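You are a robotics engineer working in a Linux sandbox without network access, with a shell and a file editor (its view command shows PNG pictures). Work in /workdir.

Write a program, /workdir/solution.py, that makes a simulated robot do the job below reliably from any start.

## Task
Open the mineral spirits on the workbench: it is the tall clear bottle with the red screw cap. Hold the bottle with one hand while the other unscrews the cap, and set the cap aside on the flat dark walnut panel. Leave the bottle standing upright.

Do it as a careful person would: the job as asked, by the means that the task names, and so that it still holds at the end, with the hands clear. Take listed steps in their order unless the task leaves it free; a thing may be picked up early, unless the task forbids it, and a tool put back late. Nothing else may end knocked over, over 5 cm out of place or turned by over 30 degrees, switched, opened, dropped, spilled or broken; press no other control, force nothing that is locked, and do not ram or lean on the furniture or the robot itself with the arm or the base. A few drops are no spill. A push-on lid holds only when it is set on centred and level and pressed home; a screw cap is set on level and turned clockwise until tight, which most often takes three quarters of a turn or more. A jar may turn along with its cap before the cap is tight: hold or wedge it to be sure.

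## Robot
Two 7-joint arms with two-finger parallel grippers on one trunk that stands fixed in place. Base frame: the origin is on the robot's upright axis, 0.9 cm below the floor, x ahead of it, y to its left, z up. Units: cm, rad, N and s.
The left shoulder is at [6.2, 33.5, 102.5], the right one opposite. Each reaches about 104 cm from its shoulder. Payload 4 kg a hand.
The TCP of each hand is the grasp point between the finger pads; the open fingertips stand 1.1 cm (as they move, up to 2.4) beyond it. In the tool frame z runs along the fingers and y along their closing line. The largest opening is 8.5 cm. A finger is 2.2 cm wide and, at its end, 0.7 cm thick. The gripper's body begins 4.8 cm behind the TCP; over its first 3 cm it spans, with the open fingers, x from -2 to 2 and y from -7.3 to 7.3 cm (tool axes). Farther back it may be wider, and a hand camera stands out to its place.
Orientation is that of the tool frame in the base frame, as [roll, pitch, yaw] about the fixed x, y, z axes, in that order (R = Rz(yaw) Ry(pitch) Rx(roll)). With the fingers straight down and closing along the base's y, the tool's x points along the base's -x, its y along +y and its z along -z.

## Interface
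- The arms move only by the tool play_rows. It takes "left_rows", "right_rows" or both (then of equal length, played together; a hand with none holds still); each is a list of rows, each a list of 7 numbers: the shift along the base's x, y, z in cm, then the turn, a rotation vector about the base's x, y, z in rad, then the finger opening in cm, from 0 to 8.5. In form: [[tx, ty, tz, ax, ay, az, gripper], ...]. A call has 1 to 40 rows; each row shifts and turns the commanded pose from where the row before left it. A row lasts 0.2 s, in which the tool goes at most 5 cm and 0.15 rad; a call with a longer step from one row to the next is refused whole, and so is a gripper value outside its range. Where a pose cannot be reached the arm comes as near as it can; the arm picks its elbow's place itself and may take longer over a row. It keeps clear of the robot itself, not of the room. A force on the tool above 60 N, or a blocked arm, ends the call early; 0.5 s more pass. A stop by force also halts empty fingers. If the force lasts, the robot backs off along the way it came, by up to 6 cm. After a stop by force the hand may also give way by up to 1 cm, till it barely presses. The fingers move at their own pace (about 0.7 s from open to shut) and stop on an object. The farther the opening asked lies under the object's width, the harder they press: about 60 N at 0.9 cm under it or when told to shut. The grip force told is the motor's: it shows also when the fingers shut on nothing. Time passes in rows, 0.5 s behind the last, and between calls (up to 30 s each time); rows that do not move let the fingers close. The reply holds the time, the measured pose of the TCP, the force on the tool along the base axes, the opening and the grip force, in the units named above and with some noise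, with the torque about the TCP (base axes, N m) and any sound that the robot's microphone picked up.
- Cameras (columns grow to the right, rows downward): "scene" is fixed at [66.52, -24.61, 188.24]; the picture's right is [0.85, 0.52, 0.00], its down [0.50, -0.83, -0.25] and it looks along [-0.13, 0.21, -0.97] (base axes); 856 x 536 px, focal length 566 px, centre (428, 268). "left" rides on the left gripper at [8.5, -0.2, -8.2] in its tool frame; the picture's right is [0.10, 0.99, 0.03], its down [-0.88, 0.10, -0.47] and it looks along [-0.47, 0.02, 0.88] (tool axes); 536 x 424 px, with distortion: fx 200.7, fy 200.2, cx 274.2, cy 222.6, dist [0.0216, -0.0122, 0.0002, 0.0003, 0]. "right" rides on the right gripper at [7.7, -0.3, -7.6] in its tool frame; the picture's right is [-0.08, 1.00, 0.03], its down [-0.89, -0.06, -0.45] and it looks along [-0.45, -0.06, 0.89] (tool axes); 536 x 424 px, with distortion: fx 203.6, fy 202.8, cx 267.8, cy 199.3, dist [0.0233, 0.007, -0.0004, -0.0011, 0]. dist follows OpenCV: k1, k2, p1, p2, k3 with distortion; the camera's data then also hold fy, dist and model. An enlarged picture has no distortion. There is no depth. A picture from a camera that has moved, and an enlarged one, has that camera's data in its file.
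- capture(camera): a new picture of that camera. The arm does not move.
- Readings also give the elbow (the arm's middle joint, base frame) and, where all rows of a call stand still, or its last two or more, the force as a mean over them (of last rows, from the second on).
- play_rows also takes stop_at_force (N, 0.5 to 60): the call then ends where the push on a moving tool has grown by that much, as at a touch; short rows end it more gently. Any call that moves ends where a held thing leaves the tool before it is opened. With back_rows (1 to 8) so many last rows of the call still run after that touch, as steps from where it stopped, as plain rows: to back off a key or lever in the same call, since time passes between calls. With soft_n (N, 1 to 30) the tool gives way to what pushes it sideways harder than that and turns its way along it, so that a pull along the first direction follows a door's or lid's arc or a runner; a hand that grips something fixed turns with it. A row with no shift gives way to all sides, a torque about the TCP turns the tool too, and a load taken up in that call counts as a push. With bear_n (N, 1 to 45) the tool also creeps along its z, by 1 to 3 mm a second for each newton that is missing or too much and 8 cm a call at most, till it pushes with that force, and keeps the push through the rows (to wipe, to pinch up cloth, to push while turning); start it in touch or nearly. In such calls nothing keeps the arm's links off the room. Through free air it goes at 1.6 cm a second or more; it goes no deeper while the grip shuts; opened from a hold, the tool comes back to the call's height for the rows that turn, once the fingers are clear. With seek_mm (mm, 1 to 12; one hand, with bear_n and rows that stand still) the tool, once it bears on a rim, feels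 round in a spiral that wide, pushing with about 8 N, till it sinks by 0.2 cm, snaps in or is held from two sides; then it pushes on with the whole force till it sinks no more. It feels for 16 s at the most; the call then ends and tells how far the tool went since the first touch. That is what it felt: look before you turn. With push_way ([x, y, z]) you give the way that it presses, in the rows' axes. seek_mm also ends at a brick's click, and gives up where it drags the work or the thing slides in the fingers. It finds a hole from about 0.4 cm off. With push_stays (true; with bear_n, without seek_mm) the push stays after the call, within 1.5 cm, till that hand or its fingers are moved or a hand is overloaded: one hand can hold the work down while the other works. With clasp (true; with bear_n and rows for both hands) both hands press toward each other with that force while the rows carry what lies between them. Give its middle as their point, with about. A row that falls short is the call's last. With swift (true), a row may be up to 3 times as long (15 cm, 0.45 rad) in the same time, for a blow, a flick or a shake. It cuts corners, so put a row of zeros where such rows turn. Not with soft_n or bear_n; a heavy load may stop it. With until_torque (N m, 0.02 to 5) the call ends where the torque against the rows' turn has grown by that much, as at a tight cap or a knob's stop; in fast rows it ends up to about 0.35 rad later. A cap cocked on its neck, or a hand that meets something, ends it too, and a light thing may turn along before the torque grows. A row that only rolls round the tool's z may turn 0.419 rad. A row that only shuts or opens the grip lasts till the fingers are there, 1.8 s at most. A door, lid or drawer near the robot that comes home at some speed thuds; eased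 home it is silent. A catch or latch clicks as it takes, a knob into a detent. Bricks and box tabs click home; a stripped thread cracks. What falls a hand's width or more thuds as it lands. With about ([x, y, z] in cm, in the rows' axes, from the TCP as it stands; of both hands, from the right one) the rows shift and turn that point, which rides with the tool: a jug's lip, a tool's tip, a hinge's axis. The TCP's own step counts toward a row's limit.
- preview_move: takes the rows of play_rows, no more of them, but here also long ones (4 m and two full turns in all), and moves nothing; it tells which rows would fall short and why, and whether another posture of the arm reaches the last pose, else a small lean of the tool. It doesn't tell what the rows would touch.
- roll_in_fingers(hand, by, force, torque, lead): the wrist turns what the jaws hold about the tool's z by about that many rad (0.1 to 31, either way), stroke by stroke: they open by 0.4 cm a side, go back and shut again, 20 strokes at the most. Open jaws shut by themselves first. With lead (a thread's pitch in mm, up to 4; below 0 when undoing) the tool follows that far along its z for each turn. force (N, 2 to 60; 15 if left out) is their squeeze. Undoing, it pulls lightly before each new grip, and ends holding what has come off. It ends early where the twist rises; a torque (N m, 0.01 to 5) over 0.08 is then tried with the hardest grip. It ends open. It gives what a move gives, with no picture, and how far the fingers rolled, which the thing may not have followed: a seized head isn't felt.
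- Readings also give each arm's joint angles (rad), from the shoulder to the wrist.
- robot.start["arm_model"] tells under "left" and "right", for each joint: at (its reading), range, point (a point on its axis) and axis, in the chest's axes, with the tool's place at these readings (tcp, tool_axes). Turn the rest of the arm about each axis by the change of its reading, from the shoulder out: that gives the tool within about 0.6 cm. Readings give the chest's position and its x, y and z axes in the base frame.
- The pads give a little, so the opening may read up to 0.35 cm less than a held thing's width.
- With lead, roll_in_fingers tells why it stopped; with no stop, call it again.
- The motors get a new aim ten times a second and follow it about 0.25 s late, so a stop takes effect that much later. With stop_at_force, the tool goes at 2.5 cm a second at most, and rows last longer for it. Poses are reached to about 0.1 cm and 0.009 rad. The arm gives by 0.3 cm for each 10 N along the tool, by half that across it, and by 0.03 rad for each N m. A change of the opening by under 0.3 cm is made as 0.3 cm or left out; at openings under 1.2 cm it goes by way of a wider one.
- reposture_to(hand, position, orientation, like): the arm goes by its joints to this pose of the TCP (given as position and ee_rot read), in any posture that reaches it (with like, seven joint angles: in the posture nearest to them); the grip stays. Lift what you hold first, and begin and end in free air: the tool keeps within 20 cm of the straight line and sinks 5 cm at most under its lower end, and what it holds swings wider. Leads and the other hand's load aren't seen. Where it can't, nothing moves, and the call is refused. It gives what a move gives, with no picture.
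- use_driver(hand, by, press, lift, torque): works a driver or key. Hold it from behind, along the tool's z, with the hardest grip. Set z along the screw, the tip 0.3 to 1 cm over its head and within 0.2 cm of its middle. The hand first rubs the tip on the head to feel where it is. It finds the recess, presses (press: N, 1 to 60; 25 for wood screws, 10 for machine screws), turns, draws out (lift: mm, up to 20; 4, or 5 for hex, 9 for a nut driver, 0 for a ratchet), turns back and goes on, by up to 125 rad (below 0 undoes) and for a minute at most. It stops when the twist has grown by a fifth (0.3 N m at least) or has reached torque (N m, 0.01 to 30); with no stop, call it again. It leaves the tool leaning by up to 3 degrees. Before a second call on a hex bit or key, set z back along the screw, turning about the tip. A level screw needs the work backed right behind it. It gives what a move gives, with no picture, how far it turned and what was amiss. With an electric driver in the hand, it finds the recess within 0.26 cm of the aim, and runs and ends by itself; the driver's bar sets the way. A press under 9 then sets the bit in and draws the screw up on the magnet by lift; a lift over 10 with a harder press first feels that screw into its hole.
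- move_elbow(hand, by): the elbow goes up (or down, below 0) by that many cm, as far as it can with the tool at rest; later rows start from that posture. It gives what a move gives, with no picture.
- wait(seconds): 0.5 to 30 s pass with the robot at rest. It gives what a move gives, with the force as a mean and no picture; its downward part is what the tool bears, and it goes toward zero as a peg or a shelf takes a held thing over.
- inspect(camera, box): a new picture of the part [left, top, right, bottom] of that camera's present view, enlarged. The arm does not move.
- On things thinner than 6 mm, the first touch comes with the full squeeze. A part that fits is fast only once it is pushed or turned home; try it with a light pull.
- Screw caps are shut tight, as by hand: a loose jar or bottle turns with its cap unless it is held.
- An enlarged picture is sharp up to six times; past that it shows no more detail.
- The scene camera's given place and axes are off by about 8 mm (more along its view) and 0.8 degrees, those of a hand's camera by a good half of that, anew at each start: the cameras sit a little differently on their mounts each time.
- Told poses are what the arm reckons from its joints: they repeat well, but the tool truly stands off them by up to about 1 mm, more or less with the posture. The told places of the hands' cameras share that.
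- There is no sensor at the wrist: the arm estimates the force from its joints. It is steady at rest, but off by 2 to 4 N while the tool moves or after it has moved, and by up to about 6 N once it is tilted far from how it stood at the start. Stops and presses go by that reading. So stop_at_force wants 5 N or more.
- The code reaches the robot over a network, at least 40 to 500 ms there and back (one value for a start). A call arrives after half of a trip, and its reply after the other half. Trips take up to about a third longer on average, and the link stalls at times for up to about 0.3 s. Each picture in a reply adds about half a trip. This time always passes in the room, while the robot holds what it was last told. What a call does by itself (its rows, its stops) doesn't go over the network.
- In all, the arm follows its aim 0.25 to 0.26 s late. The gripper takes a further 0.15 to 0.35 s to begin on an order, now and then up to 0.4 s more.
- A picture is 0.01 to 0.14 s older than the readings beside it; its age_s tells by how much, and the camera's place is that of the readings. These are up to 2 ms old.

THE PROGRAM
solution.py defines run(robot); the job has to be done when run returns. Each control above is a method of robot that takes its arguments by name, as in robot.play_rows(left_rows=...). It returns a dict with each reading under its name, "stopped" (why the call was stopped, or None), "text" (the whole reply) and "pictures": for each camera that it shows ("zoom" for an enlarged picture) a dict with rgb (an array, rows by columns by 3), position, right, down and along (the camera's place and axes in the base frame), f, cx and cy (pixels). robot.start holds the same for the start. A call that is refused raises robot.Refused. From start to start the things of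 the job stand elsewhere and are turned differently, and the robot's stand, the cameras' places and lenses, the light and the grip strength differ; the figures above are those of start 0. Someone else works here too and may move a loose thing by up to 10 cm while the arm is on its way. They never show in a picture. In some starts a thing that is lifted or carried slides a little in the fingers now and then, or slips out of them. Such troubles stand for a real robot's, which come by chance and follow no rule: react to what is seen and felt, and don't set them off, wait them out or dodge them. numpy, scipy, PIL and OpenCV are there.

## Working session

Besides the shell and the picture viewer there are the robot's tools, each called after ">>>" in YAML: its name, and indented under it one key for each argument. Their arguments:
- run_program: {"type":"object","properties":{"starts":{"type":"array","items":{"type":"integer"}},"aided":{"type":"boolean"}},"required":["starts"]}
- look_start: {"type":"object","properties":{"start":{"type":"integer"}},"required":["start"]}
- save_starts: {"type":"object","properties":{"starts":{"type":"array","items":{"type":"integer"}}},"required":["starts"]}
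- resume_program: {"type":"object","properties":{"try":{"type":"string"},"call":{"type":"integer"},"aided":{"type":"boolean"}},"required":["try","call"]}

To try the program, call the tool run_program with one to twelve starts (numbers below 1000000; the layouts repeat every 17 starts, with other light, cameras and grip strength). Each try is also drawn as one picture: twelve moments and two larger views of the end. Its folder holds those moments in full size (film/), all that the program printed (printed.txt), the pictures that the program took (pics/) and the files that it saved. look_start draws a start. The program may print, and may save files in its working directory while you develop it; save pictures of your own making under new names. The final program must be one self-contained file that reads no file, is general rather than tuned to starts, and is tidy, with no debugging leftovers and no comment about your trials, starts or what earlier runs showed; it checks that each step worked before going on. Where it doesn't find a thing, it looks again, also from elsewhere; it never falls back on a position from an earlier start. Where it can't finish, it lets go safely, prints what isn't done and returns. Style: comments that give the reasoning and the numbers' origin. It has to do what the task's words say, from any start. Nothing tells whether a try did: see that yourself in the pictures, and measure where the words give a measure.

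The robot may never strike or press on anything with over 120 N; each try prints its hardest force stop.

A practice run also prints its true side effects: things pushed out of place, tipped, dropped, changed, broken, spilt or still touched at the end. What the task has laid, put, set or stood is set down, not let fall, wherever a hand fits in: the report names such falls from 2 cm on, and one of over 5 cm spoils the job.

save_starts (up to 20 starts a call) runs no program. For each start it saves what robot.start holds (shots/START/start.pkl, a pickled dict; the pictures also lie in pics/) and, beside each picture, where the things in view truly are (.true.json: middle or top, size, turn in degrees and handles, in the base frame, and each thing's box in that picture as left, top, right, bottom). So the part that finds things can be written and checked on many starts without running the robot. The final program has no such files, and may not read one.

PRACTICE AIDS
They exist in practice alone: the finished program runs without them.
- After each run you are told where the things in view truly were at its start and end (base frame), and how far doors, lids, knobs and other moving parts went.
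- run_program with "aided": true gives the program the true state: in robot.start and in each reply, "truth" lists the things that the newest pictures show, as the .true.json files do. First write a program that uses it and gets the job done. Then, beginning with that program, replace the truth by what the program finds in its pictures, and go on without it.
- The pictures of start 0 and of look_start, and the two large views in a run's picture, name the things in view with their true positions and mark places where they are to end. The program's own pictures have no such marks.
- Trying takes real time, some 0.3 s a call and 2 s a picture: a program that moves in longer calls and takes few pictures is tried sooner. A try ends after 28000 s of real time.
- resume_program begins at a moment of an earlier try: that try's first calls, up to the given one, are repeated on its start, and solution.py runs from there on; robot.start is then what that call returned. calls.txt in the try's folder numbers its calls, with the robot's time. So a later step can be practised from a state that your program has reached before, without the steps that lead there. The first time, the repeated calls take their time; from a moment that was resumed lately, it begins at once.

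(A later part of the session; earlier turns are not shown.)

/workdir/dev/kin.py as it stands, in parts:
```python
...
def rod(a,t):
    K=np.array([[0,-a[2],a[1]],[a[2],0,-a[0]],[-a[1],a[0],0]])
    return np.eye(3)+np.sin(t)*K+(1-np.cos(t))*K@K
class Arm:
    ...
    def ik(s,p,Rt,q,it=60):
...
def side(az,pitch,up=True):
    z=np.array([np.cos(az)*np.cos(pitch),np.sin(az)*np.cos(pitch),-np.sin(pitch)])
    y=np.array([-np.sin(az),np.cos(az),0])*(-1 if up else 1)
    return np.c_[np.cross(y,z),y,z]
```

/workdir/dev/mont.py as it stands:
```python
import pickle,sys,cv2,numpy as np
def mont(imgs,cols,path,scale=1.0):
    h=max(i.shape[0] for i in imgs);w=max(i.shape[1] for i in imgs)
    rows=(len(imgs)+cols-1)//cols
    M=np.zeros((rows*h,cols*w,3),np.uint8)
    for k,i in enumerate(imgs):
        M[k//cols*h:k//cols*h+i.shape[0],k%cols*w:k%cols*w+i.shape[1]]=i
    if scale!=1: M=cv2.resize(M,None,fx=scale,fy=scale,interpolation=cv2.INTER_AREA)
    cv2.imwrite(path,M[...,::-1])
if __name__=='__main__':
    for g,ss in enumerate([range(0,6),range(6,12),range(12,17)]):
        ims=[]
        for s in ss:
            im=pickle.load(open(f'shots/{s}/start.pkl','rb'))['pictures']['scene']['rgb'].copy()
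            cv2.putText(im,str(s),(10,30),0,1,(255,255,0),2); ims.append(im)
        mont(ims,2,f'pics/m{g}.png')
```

```bash
cd /workdir; ls -R runs/003_start1; cut -c1-400 runs/003_start1/printed.txt | head -70; cat runs/003_start1/calls.txt
```

```text
runs/003_start1:
calls.txt
film
film.png
pics
printed.txt
solution.py

runs/003_start1/film:
00_0s.png
01_0s.png
02_10s.png
03_10s.png
04_10s.png
05_10s.png
06_11s.png
07_11s.png
08_11s.png
09_11s.png
10_14s.png
11_14s.png

runs/003_start1/pics:
000_left.json
000_left.png
000_right.json
000_right.png
000_scene.json
000_scene.png
001_zoom.json
001_zoom.png
002_zoom.json
002_zoom.png
006_scene.json
006_scene.png
007_left.json
007_left.png
008_right.json
008_right.png
009_zoom.json
009_zoom.png
[('mineral spirits', [67.7, -2.1, 106.6]), ('walnut back panel', [70.0, -31.7, 94.7]), ('vice screw bar', [50.6, 28.5, 98.6]), ('vice jaw', [58.5, 28.0, 101.2]), ('lid', [67.7, -2.1, 118.8])]
[-0.09220402  0.08910282 -0.06513914  2.48073     0.69544566 -1.14552832
 -0.25201167] False
refused it found no way there; nothing moved
[ 0.16405176 -0.21814001  0.1532916   2.41580523  0.94771361 -0.73794624
 -0.69463802] True
clock: 10.2
left_position: [48.03, 16.0, 121.97]
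left_ee_rot: [-3.141, -1.468, -0.602]
left_ft_force: [-1.6, 1.5, -1.9]
left_torque: [-0.14, -0.26, -0.37]
left_opening: 8.52
left_finger_force: 0.0
left_joint angles: [0.19, -0.218, 0.18, 2.412, 0.958, -0.733, -0.698]
left_elbow: [-2.69, 35.21, 143.59]
right_position: [37.38, -33.51, 112.95]
right_ee_rot: [-3.142, 0.002, 3.142]
right_ft_force: [3.0, -0.6, 1.4]
right_torque: [0.08, 0.47, -0.04]
right_opening: 8.52
right_finger_force: 0.1
right_joint angles: [-1.909, -0.375, -1.339, 1.567, -0.368, 1.656, -2.587]
right_elbow: [10.3, -17.58, 141.41]
chest position: [-0.0, -0.0, 102.48]
chest axes: [[1.0, 0.0, 0.0], [0.0, 1.0, 0.0], [0.0, 0.0, 1.0]]
dict_keys(['stopped', 'text', 'clock', 'left_position', 'left_ee_rot', 'left_ft_force', 'left_torque', 'left_opening', 'left_finger_force', 'left_joint angles', 'left_elbow', 'right_position', 'right_ee_rot', 'right_ft_force', 'right_torque', 'right_opening', 'right_finger_force', 'right_joint angles', 'right_elbow', 'chest position', 'chest axes', 'truth', 'pictures'])
taken
1.73 times; it has an f, cx and cy of its own
{'position': array([ 29.08, -33.25, 120.85]), 'right': array([-0.01  ,  0.9995, -0.0289]), 'down': array([0.8703, 0.023 , 0.4918]), 'along': array([ 0.4922, -0.0203, -0.8702]), 'f': 377.6, 'cx': 253.4, 'cy': 341.3, 'age_s': 0.115, 'rgb': (421, 536, 3)}
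{'stopped': None, 'text': 'right hand would fall short: row 1, 2 (row 1: joint 1, 6 at its end (1 is at the shoulder); short by 17.1 cm and 0.0 rad; no clear posture reaches the last pose from here)', 'right hand would fall short': 'row 1, 2 (row 1: joint 1, 6 at its end (1 is at the shoulder); short by 17.1 cm and 0.0 rad; no clear posture reaches the last pose from here)', 'truth': [{'name': 'mi
clock: 13.5
left_position: [48.03, 16.01, 121.98]
left_ee_rot: [-3.138, -1.468, -0.607]
left_ft_force: [-1.8, 1.6, -2.1]
left_torque: [-0.15, -0.29, -0.36]
left_opening: 8.52
left_finger_force: 0.1
left_joint angles: [0.19, -0.218, 0.18, 2.412, 0.958, -0.733, -0.698]
left_elbow: [-2.79, 35.18, 143.6]
right_position: [37.34, -33.52, 115.95]
right_ee_rot: [-3.14, 0.005, -3.14]
right_ft_force: [3.9, -1.4, -0.9]
right_torque: [0.23, 0.57, -0.13]
right_opening: 0.0
right_finger_force: 61.2
right_joint angles: [-1.916, -0.363, -1.328, 1.475, -0.358, 1.742, -2.601]
right_elbow: [10.3, -18.08, 141.58]
right joints allow a turn about the tool's z of: [0.873, -5.934]
chest position: [-0.0, -0.0, 102.48]
chest axes: [[1.0, 0.0, 0.0], [0.0, 1.0, 0.0], [0.0, 0.0, 1.0]] dict_keys([])
1 0.1 s inspect
2 0.4 s inspect
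3 10.2 s reposture_to
4 10.6 s capture
5 10.9 s capture
6 11.2 s capture
7 11.5 s inspect
8 11.8 s preview_move
9 13.5 s play_rows
```

View /workdir/runs/003_start1/film.png

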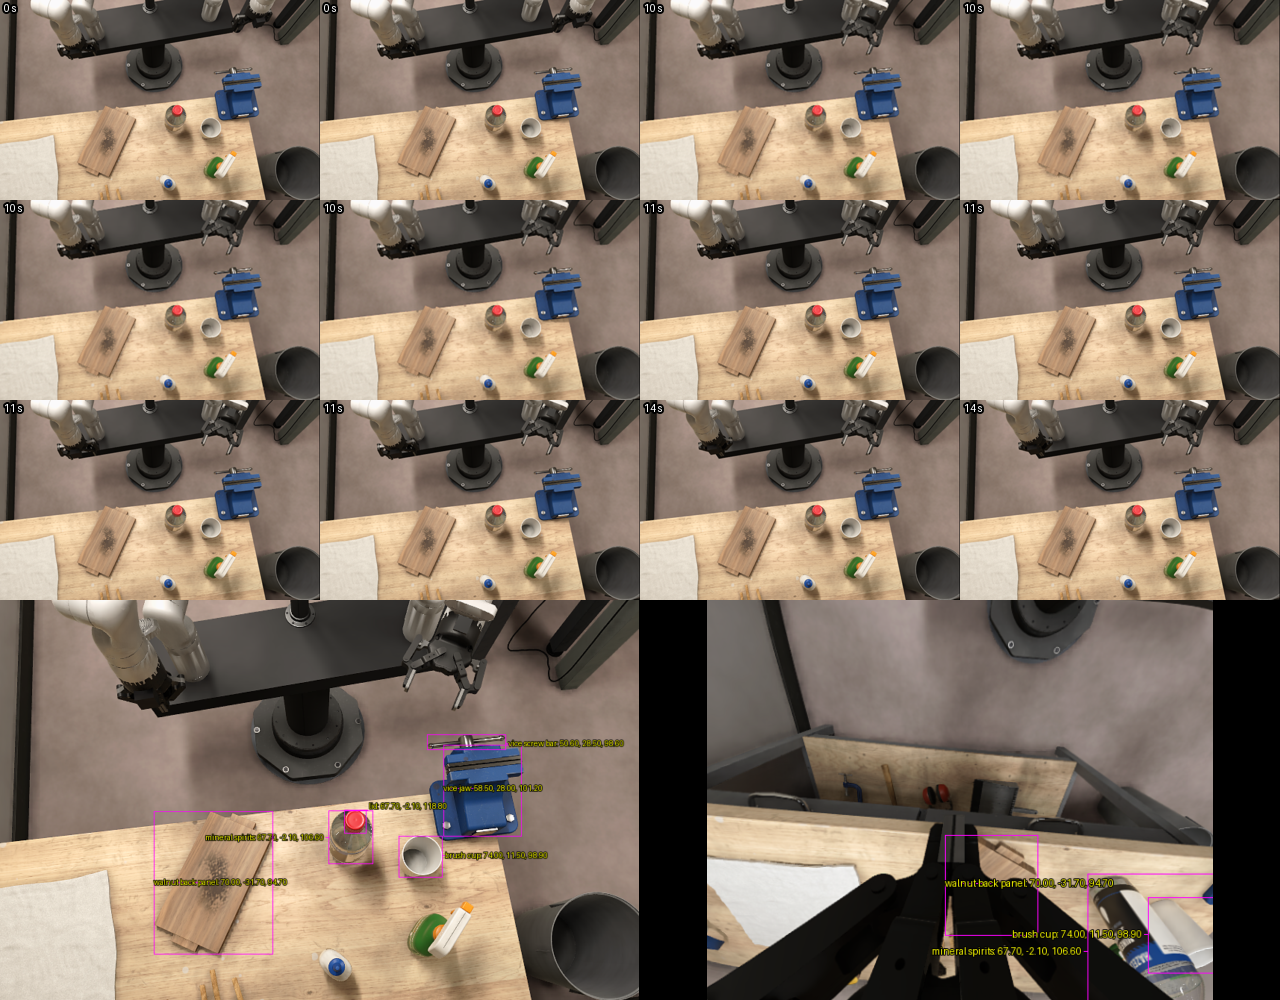

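```bash
cd /workdir; cat > dev/show.py <<'E'
import sys,cv2,glob,os
sys.path.insert(0,'/workdir/dev')
from mont import mont
cols=int(sys.argv[1]);sc=float(sys.argv[2]);ims=[]
for f in sys.argv[3:]:
    im=cv2.imread(f)[...,::-1].copy();p=f.split('/');cv2.putText(im,(p[1] if len(p)>2 else '')+' '+p[-1][:-4],(4,16),0,.55,(255,255,0),2);ims.append(im)
mont(ims,cols,'/workdir/pics/v.png',sc)
E
cd runs/003_start1/pics; cd /workdir; python3 dev/show.py 2 1 runs/003_start1/pics/{001_zoom,002_zoom,006_scene,007_left}.png
```

```text
(no output)
```

View /workdir/pics/v.png

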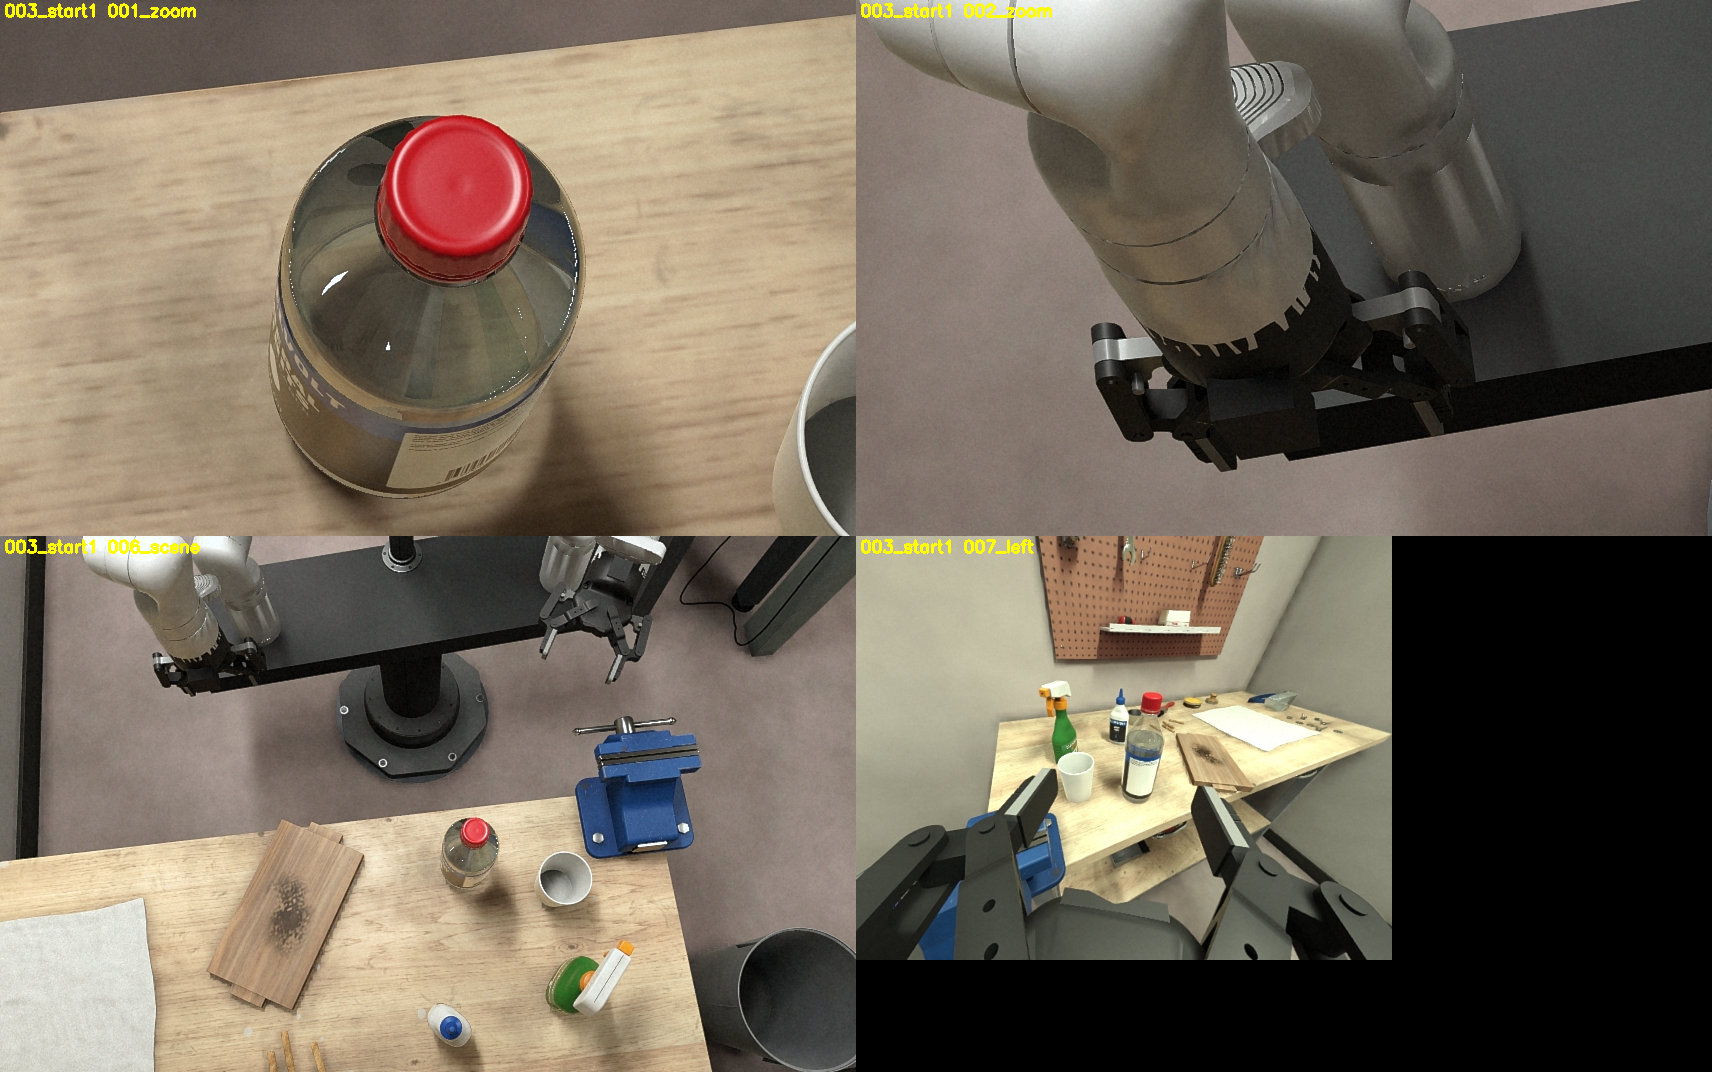

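```bash
cd /workdir; (cat dev/kin.py; cat <<'E'
def go(robot,h,p,R):
    A=Arm(robot.start,h)
    q,ok=A.ik(np.array(p,float),R,[.4,.3,0,2,0,-.8,0]);print(h,q.round(2),ok)
    try:
        r=robot.reposture_to(hand=h,position=list(p),orientation=list(Rot.from_matrix(R).as_euler('xyz')),like=list(q));print(r['clock'],r[h+'_joint angles'],r['stopped'])
    except robot.Refused as e: print('refused',e)
def run(robot):
    go(robot,'left',[62,12,135],side(0,0))
    go(robot,'right',[52,-14,128],side(1.5,-.2))
    r=robot.capture(camera='right')
    r=robot.inspect(camera='right',box=[150,60,390,250])
    go(robot,'left',[52,22,135],side(-.3,.3))
    go(robot,'right',[52,-14,108],side(.65,0))
    r=robot.capture(camera='right')
    r=robot.inspect(camera='right',box=[130,70,410,290])
    r=robot.inspect(camera='right',box=[220,60,320,140])
    r=robot.capture(camera='left')
    r=robot.capture(camera='scene')
E
) > solution.py
```

```text
(no output)
```

>>> run_program:
  starts: [1]
  aided: true

```text
start 1: the program ran to its end; ended at 16 s after 11 calls; force stops 0; side effects: none; picture: runs/004_start1/film.png
truly, at the start (base frame, cm): mineral spirits middle [67.7, -2.1, 106.6], turned 0.0 degrees; walnut back panel middle [70.0, -31.7, 94.7], turned 56.0 degrees; vice screw bar middle [50.6, 28.5, 98.6], turned to 0.0 degrees (shut 0.0, open 200.0); vice jaw middle [58.5, 28.0, 101.2], slid to 0.0 (shut 0.0, open 8.5); lid middle [67.7, -2.1, 118.8], turned 0.0 degrees
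truly, at the end (base frame, cm): mineral spirits middle [67.7, -2.1, 106.6], turned 0.0 degrees; walnut back panel middle [70.0, -31.7, 94.7], turned 56.0 degrees; lid middle [67.7, -2.1, 118.8], turned 0.0 degrees; vice jaw middle [58.5, 28.0, 101.2], slid to 0.0 (shut 0.0, open 8.5); vice screw bar middle [50.6, 28.5, 98.6], turned to 0.0 degrees (shut 0.0, open 200.0); water spray bottle trigger middle [86.7, 13.1, 112.9], turned to -0.0 degrees (shut 0.0, open 20.0); brush cup middle [74.0, 11.5, 98.9], turned -9.0 degrees
truly, parts that move: vice screw bar turns from 0 (shut) to 200 (open) degrees: 0 at the start, 0 to 0 on the way, 0 at the end; vice jaw slides from 0 (shut) to 85 (open) mm: 0 at the start, 0 to 0 on the way, 0 at the end; water spray bottle trigger turns from 0 (shut) to 20 (open) degrees: -0 at the start, -0 to -0 on the way, -0 at the end
left [ 0.79  0.06  0.1   1.82 -1.22 -0.74  1.11] True
8.3 [0.92, 0.059, 0.243, 1.82, -1.222, -0.728, 1.101] None
right [-0.3   0.48 -0.07  1.69  1.53 -1.8  -0.99] True
refused it found no way there; nothing moved
left [ 0.61 -0.36  0.28  1.85  0.2   0.37 -0.11] True
14.0 [0.604, -0.356, 0.281, 1.845, 0.178, 0.37, -0.087] None
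right [-0.03  0.49 -0.04  2.48  0.64 -1.52 -0.01] False
refused it found no way there; nothing moved
```

```bash
cd /workdir; (cat dev/kin.py; cat <<'E'
def go(robot,h,p,R):
    A=Arm(robot.start,h)
    q,ok=A.ik(np.array(p,float),R,[.4,.3,0,2,0,-.8,0]);print(h,q.round(2),ok)
    try:
        r=robot.reposture_to(hand=h,position=list(p),orientation=list(Rot.from_matrix(R).as_euler('xyz')),like=list(q));print(r['clock'],r[h+'_joint angles'],r['stopped'],r[h+'_position'],r[h+'_ee_rot'])
    except robot.Refused as e: print('refused',e)
def run(robot):
    robot.play_rows(left_rows=[[0,0,4,0,0,0,8.5]]*4,right_rows=[[0,0,4,0,0,0,8.5]]*4)
    go(robot,'right',[52,-28,135],side(.3,.3))
    go(robot,'left',[66,12,135],side(0,0.05))
    go(robot,'right',[52,-4,128],side(1.3,-.2))
    r=robot.capture(camera='right')
    r=robot.inspect(camera='right',box=[130,40,410,260])
    go(robot,'left',[52,22,135],side(-.3,.3))
    go(robot,'right',[55,-15,128],side(.8,0.05))
    r=robot.play_rows(right_rows=[[0,0,-4,0,0,0,8.5]]*5);print(r['text'])
    r=robot.capture(camera='right')
    r=robot.inspect(camera='right',box=[130,70,410,290])
    r=robot.inspect(camera='right',box=[220,60,320,140])
    r=robot.capture(camera='left')
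    r=robot.capture(camera='scene')
E
) > solution.py
```

```text
(no output)
```

>>> run_program:
  starts: [1]
  aided: true

```text
start 1: the program ran to its end; ended at 35 s after 14 calls; force stops 0; side effects: none; picture: runs/005_start1/film.png
truly, at the start (base frame, cm): mineral spirits middle [67.7, -2.1, 106.6], turned 0.0 degrees; walnut back panel middle [70.0, -31.7, 94.7], turned 56.0 degrees; vice screw bar middle [50.6, 28.5, 98.6], turned to 0.0 degrees (shut 0.0, open 200.0); vice jaw middle [58.5, 28.0, 101.2], slid to 0.0 (shut 0.0, open 8.5); lid middle [67.7, -2.1, 118.8], turned 0.0 degrees
truly, at the end (base frame, cm): mineral spirits middle [67.7, -2.1, 106.6], turned 0.0 degrees; walnut back panel middle [70.0, -31.7, 94.7], turned 56.0 degrees; lid middle [67.7, -2.1, 118.8], turned 0.0 degrees; brush cup middle [74.0, 11.5, 98.9], turned -9.0 degrees; vice jaw middle [58.5, 28.0, 101.2], slid to 0.0 (shut 0.0, open 8.5); left workbench drawer middle [76.7, -11.2, 80.7], slid to 0.0 (shut 0.0, open 39.9); vice screw bar middle [50.6, 28.5, 98.6], turned to 0.0 degrees (shut 0.0, open 200.0); glue bottle middle [91.5, -9.7, 103.7], turned -139.0 degrees; water spray bottle trigger middle [86.7, 13.1, 112.9], turned to -0.0 degrees (shut 0.0, open 20.0); water spray bottle middle [89.0, 10.7, 105.6], turned -46.0 degrees; dowel pin middle [91.5, -34.7, 94.2], turned 93.0 degrees; dowel pin middle [93.9, -30.1, 94.2], turned 99.0 degrees
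truly, parts that move: vice screw bar turns from 0 (shut) to 200 (open) degrees: 0 at the start, 0 to 0 on the way, 0 at the end; vice jaw slides from 0 (shut) to 85 (open) mm: 0 at the start, 0 to 0 on the way, 0 at the end; water spray bottle trigger turns from 0 (shut) to 20 (open) degrees: -0 at the start, -0 to -0 on the way, -0 at the end; left workbench drawer slides from 0 (shut) to 399 (open) mm: 0 at the start, 0 to 0 on the way, 0 at the end
right [ 1.01 -0.51  0.59  1.85  0.56  0.46 -0.29] True
12.2 [0.984, -0.501, 0.585, 1.852, 0.534, 0.456, -0.271] None [51.93, -27.97, 135.02] [3.134, -1.273, 0.305]
left [ 0.8   0.12  0.21  1.69 -1.33 -0.62  1.21] True
20.8 [0.82, 0.124, 0.227, 1.698, -1.323, -0.611, 1.208] None [65.97, 11.94, 134.94] [-3.072, -1.52, -0.073]
right [-0.1   0.34 -0.12  1.93  1.27 -1.47 -0.82] True
refused it found no way there; nothing moved
left [ 0.61 -0.36  0.28  1.85  0.2   0.37 -0.11] True
26.8 [0.581, -0.356, 0.264, 1.852, 0.168, 0.361, -0.079] None [51.96, 22.06, 135.02] [-3.138, -1.274, -0.302]
right [-0.1   0.    0.06  2.07  1.3  -1.01 -1.01] True
31.9 [0.002, 0.0, 0.161, 2.066, 1.299, -1.014, -1.012] None [55.02, -15.03, 127.95] [-3.133, -1.518, 0.793]
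clock: 33.7
left_position: [52.0, 22.01, 134.99]
left_ee_rot: [-3.14, -1.274, -0.3]
left_ft_force: [-2.0, -0.7, -1.4]
left_torque: [0.03, -0.29, -0.2]
left_opening: 8.52
left_finger_force: 0.1
left_joint angles: [0.579, -0.354, 0.264, 1.852, 0.168, 0.36, -0.079]
left_elbow: [-5.8, 41.4, 141.99]
right_position: [54.93, -15.04, 108.02]
right_ee_rot: [3.128, -1.522, 0.815]
right_ft_force: [4.5, 2.2, 1.6]
right_torque: [-0.04, 0.33, 0.32]
right_opening: 8.52
right_finger_force: 0.0
right_joint angles: [-0.122, 0.476, 0.045, 2.395, 0.988, -1.386, -0.236]
right_elbow: [25.1, -35.9, 139.79]
right joints allow a turn about the tool's z of: [2.967, -3.491]
chest position: [-0.0, -0.0, 102.48]
chest axes: [[1.0, 0.0, 0.0], [0.0, 1.0, 0.0], [0.0, 0.0, 1.0]]
```

```bash
cd /workdir; python3 dev/show.py 3 1.2 $(ls runs/005_start1/pics/*.png | grep -v 000_ | grep -v scene)
```

```text
(no output)
```

View /workdir/pics/v.png

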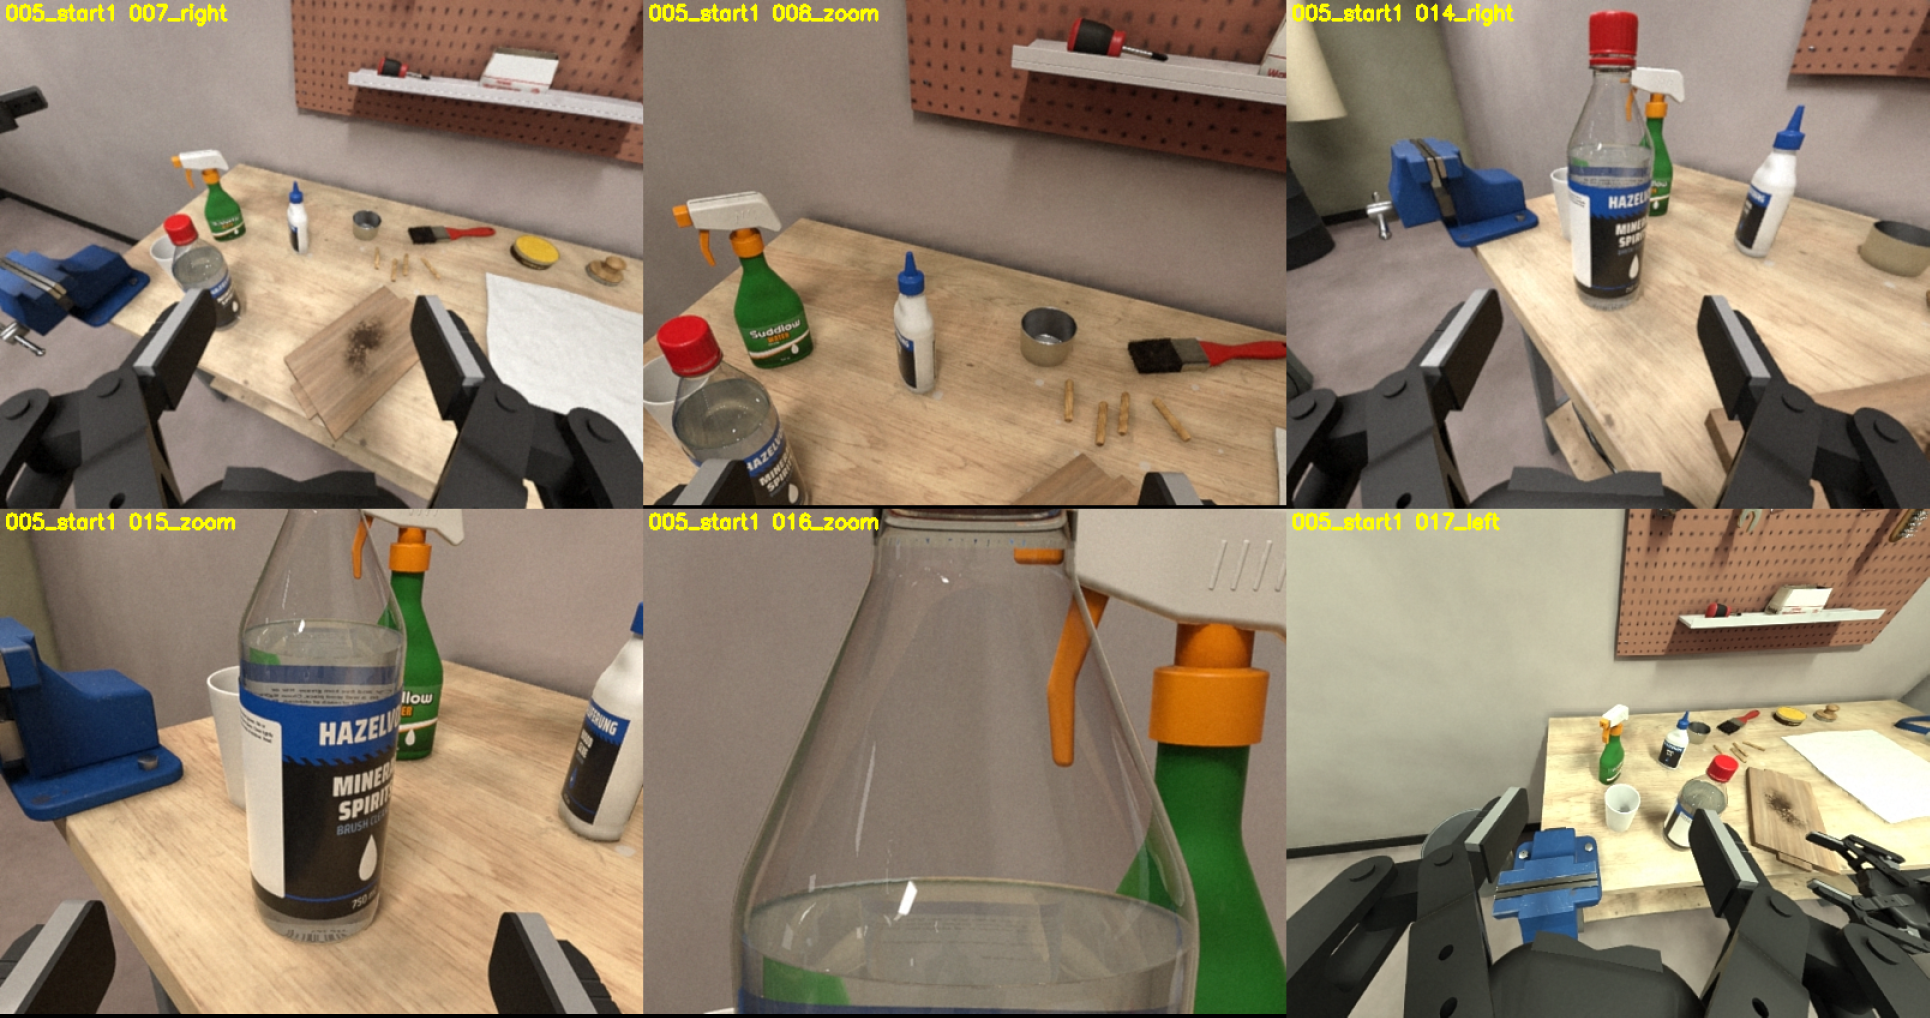

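```bash
cd /workdir; cat > dev/probe_base.py <<'E'
UP=np.array([0,0,1.])
class Rig:
    def __init__(s,robot):
        s.robot=robot;s.last=dict(robot.start);s.arm={h:Arm(robot.start,h) for h in ('left','right')}
        s.grip={'left':8.5,'right':8.5}
    def call(s,name,**k):
        r=getattr(s.robot,name)(**k);s.last.update(r);return r
    def pos(s,h): return np.array(s.last[h+'_position'])
    def rot(s,h): return Rot.from_euler('xyz',s.last[h+'_ee_rot']).as_matrix()
    def log(s,tag,h):
        r=s.last;o='left' if h=='right' else 'right'
        T={x['name']:x for x in r.get('truth',[])}
        print(tag,h,'t',r['clock'],r['stopped'],'p',r[h+'_position'],'F',r[h+'_ft_force'],'T',r[h+'_torque'],'o',r[h+'_opening'],r[h+'_finger_force'],'q',np.round(r[h+'_joint angles'],2),'| F',r[o+'_ft_force'],r[o+'_torque'],
          [(n[:3],T[n]['centre'],T[n]['yaw'],T[n]['tilt']) for n in ('lid','mineral spirits') if n in T])
    def go(s,h,p,R):
        q,ok=s.arm[h].ik(np.array(p,float),R,[.4,.3,0,2,0,-.8,0])
        try: s.call('reposture_to',hand=h,position=list(p),orientation=list(Rot.from_matrix(R).as_euler('xyz')),like=list(q))
        except s.robot.Refused as e: print('refused',e,q,ok)
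    def rows(s,h,rows,**k):
        r=s.call('play_rows',**{h+'_rows':[[float(v) for v in w] for w in rows]},**k)
        extra=[l for l in r['text'].split('\n') if not l.startswith(('left_','right_','chest','clock','left joints','right joints'))]
        if extra: print('   >>',extra)
        return r
    def move(s,h,p,R=None,step=3,turn=.12,**k):
        d=np.array(p)-s.pos(h);w=Rot.from_matrix(R@s.rot(h).T).as_rotvec() if R is not None else np.zeros(3)
        n=int(max(1,np.ceil(np.linalg.norm(d)/step),np.ceil(np.linalg.norm(w)/turn)))
        return s.rows(h,[[*d/n,*w/n,s.grip[h]]]*n,**k)
    def fingers(s,h,g):
        s.grip[h]=g;return s.rows(h,[[0]*6+[g]])
def proj(c,p):
    d=np.array(p)-c['position'];z=d@c['along'];return np.array([c['cx']+c['f']*(d@c['right'])/z,c['cy']+c['f']*(d@c['down'])/z])
E
(cat dev/kin.py dev/probe_base.py; cat <<'E'
def run(robot):
    g=Rig(robot);T={x['name']:x for x in robot.start['truth']};sc=robot.start['pictures']['scene']
    b=T['mineral spirits'];xy=np.array(b['centre'][:2]);z0=b['foot_top_z'][0];top=b['foot_top_z'][1]+.4
    g.call('play_rows',left_rows=[[0,0,4,0,0,0,8.5]]*4,right_rows=[[0,0,4,0,0,0,8.5]]*4)
    g.go('right',[52,-28,135],side(.3,.3));g.go('left',[62,12,135],side(-.3,.05))
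    def zoom(p,w):
        u=proj(sc,p);g.call('inspect',camera='scene',box=[int(max(0,u[0]-w*1.6)),int(max(0,u[1]-w)),int(u[0]+w*1.6),int(u[1]+w)])
    R=side(-.3,.05)@rod(UP,1.57-.35);g.move('left',[66,8,135],R);g.log('rolled','left');print(g.last['left_ee_rot']);zoom(g.pos('left')-R[:,2]*10,130)
    R=side(-.3,.05)@rod(UP,-1.);g.move('left',[66,8,135],R)
    R=side(-.3,.05)@rod(UP,-3.);g.move('left',[66,8,135],R);g.log('rolled','left');print(g.last['left_ee_rot']);zoom(g.pos('left')-R[:,2]*10,130)
    g.move('left',[62,12,135],side(-.3,.05))
    RH=side(.9,.05);pH=np.r_[xy,z0+11]
    g.go('right',pH-RH[:,2]*12+UP*20,RH)
    g.move('right',pH-RH[:,2]*10,RH);g.log('pre','right')
    g.move('right',pH-RH[:,2]*5,RH);g.log('pre','right');g.call('capture',camera='right')
    g.move('right',pH+RH[:,2]*.3,RH,step=1);g.log('in','right');g.call('capture',camera='right')
    g.fingers('right',0);g.log('shut','right');g.call('capture',camera='right')
    pitch=.7;a0=-1.6;a1=0.
    cap=np.r_[xy,top-1.0]
    R=side(a0,pitch);pC=cap-R[:,2]*2.1+R[:,0]*.0
    g.go('left',pC+UP*10,R);g.log('above','left');g.call('capture',camera='left')
    g.grip['left']=5.5
    g.move('left',pC,R,step=1.5);g.log('at','left');g.call('capture',camera='left');g.call('capture',camera='right')
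    for k in range(8):
        g.fingers('left',0);g.log('shut','left')
        if k==0: g.call('capture',camera='left');zoom(cap,120)
        for j in range(4 if k==0 else 1):
            n=4 if k==0 else 16
            g.rows('left',[[0,0,.3*.1/6.28,0,0,.1,0]]*n,about=list(cap-g.pos('left')));g.log('turn','left')
        g.rows('left',[[0,0,.1,0,0,0,0]]*3);g.log('pull','left')
        g.rows('left',[[0,0,-.1,0,0,0,0]]*3)
        g.fingers('left',5.5);g.log('open','left');g.call('capture',camera='left')
        g.rows('left',[[0,0,0,0,0,-.1,5.5]]*16,about=list(cap-g.pos('left')));g.log('back','left')
E
) > solution.py
```

```text
(no output)
```

>>> run_program:
  starts: [1]
  aided: true

```text
start 1: the program ran to its end; ended at 188 s after 83 calls; force stops 0; side effects: white spirit broken; white spirit is still touched; picture: runs/006_start1/film.png
truly, at the start (base frame, cm): mineral spirits middle [67.7, -2.1, 106.6], turned 0.0 degrees; walnut back panel middle [70.0, -31.7, 94.7], turned 56.0 degrees; vice screw bar middle [50.6, 28.5, 98.6], turned to 0.0 degrees (shut 0.0, open 200.0); vice jaw middle [58.5, 28.0, 101.2], slid to 0.0 (shut 0.0, open 8.5); lid middle [67.7, -2.1, 118.8], turned 0.0 degrees
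truly, at the end (base frame, cm): mineral spirits middle [67.9, -1.3, 106.7], turned 6.0 degrees; walnut back panel middle [70.0, -31.7, 94.7], turned 56.0 degrees; lid middle [67.4, -0.7, 118.8], turned 108.0 degrees; brush cup middle [74.0, 11.5, 98.9], turned -9.0 degrees; water spray bottle middle [89.0, 10.7, 105.6], turned -46.0 degrees; water spray bottle trigger middle [86.7, 13.1, 112.9], turned to -0.0 degrees (shut 0.0, open 20.0); glue bottle middle [91.5, -9.7, 103.7], turned -139.0 degrees; vice jaw middle [58.5, 28.0, 101.2], slid to 0.0 (shut 0.0, open 8.5); vice screw bar middle [50.6, 28.5, 98.6], turned to 0.0 degrees (shut 0.0, open 200.0); dowel pin middle [93.9, -30.1, 94.2], turned 99.0 degrees; dowel pin middle [91.5, -34.7, 94.2], turned 93.0 degrees; dowel tin middle [102.6, -25.0, 96.2], turned -57.0 degrees
truly, parts that move: vice screw bar turns from 0 (shut) to 200 (open) degrees: 0 at the start, 0 to 0 on the way, 0 at the end; vice jaw slides from 0 (shut) to 85 (open) mm: 0 at the start, 0 to 0 on the way, 0 at the end; left workbench drawer slides from 0 (shut) to 399 (open) mm: 0 at the start, 0 to 0 on the way, 0 at the end; water spray bottle trigger turns from 0 (shut) to 20 (open) degrees: -0 at the start, -0 to -0 on the way, -0 at the end
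, 2)]
pull left t 170.3 None p [69.83, -2.09, 120.12] F [3.4, -2.5, -1.8] T [0.04, -0.26, -0.05] o 0.0 54.7 q [ 1.17  1.2   2.29  1.06  1.55 -1.45 -3.06] | F [1.2, 1.8, 0.9] [-0.29, -0.19, 0.47] [('lid', [67.0, -0.5, 118.7], 78.0, 2), ('min', [67.7, -1.2, 106.7], 6.0, 2)]
open left t 174.2 None p [69.83, -2.14, 120.13] F [-1.4, 0.0, -1.9] T [0.0, -0.32, -0.02] o 5.56 0.1 q [ 1.18  1.2   2.29  1.06  1.55 -1.44 -3.07] | F [2.5, 1.5, 2.0] [0.05, 0.34, 0.37] [('lid', [67.6, -0.9, 118.8], 100.0, 2), ('min', [67.9, -1.3, 106.7], 6.0, 2)]
back left t 178.9 None p [67.5, -4.05, 119.84] F [2.5, -0.3, -0.9] T [-0.21, -0.19, -0.47] o 5.56 0.1 q [ 0.24  1.03  1.46  0.04  0.77 -1.79 -2.04] | F [2.5, 1.3, 1.9] [0.08, 0.34, 0.46] [('lid', [67.6, -0.9, 118.8], 100.0, 2), ('min', [67.9, -1.3, 106.7], 6.0, 2)]
shut left t 180.6 None p [67.36, -4.14, 120.0] F [-0.3, -1.6, 2.4] T [-0.03, -0.3, -0.3] o 0.0 65.5 q [ 0.24  1.03  1.46  0.04  0.77 -1.79 -2.05] | F [4.0, 1.3, 2.2] [-0.08, 0.47, 0.53] [('lid', [67.7, -0.7, 118.8], 99.0, 2), ('min', [67.9, -1.3, 106.7], 6.0, 2)]
   >> ['stopped in row 1 (left hand): the held thing left the tool; the commanded pose is now the measured one']
turn left t 182.2 stopped in row 1 (left hand): the held thing left the tool; the commanded pose is now the measured one p [67.68, -4.12, 120.04] F [1.0, 0.1, 1.9] T [-0.13, -0.24, -0.24] o 0.0 38.5 q [ 0.44  1.    1.54  0.43  0.88 -1.88 -1.93] | F [3.9, 1.5, 2.5] [-0.3, 0.34, 0.48] [('lid', [67.4, -0.6, 118.8], 111.0, 2), ('min', [67.9, -1.3, 106.7], 6.0, 2)]
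pull left t 183.5 None p [67.74, -4.11, 120.29] F [0.2, 0.6, 0.3] T [-0.13, -0.26, -0.26] o 0.0 38.3 q [ 0.43  1.    1.54  0.41  0.87 -1.88 -1.94] | F [4.1, 0.2, 2.7] [-0.26, 0.35, 0.45] [('lid', [67.4, -0.7, 118.8], 111.0, 2), ('min', [67.9, -1.3, 106.7], 6.0, 2)]
open left t 186.6 None p [67.69, -4.14, 119.97] F [1.1, 0.3, 0.3] T [-0.06, -0.17, -0.29] o 5.48 0.1 q [ 0.44  1.    1.54  0.42  0.88 -1.88 -1.93] | F [3.6, -0.2, 3.2] [-0.34, 0.38, 0.42] [('lid', [67.4, -0.7, 118.8], 108.0, 2), ('min', [67.9, -1.3, 106.7], 6.0, 2)]
   >> ['left hand out of reach, approached as far as the arm can: row 2 (row 2: joint 4 at its end (1 is at the shoulder); short by 0.1 cm and 0.105 rad)']
back left t 188.4 None p [67.33, -4.06, 119.87] F [1.3, 0.2, 0.8] T [-0.05, -0.21, -0.21] o 5.48 0.0 q [ 0.24  1.03  1.51  0.04  0.72 -1.79 -2.04] | F [3.6, -0.3, 3.1] [-0.39, 0.43, 0.47] [('lid', [67.4, -0.7, 118.8], 108.0, 2), ('min', [67.9, -1.3, 106.7], 6.0, 2)]
```

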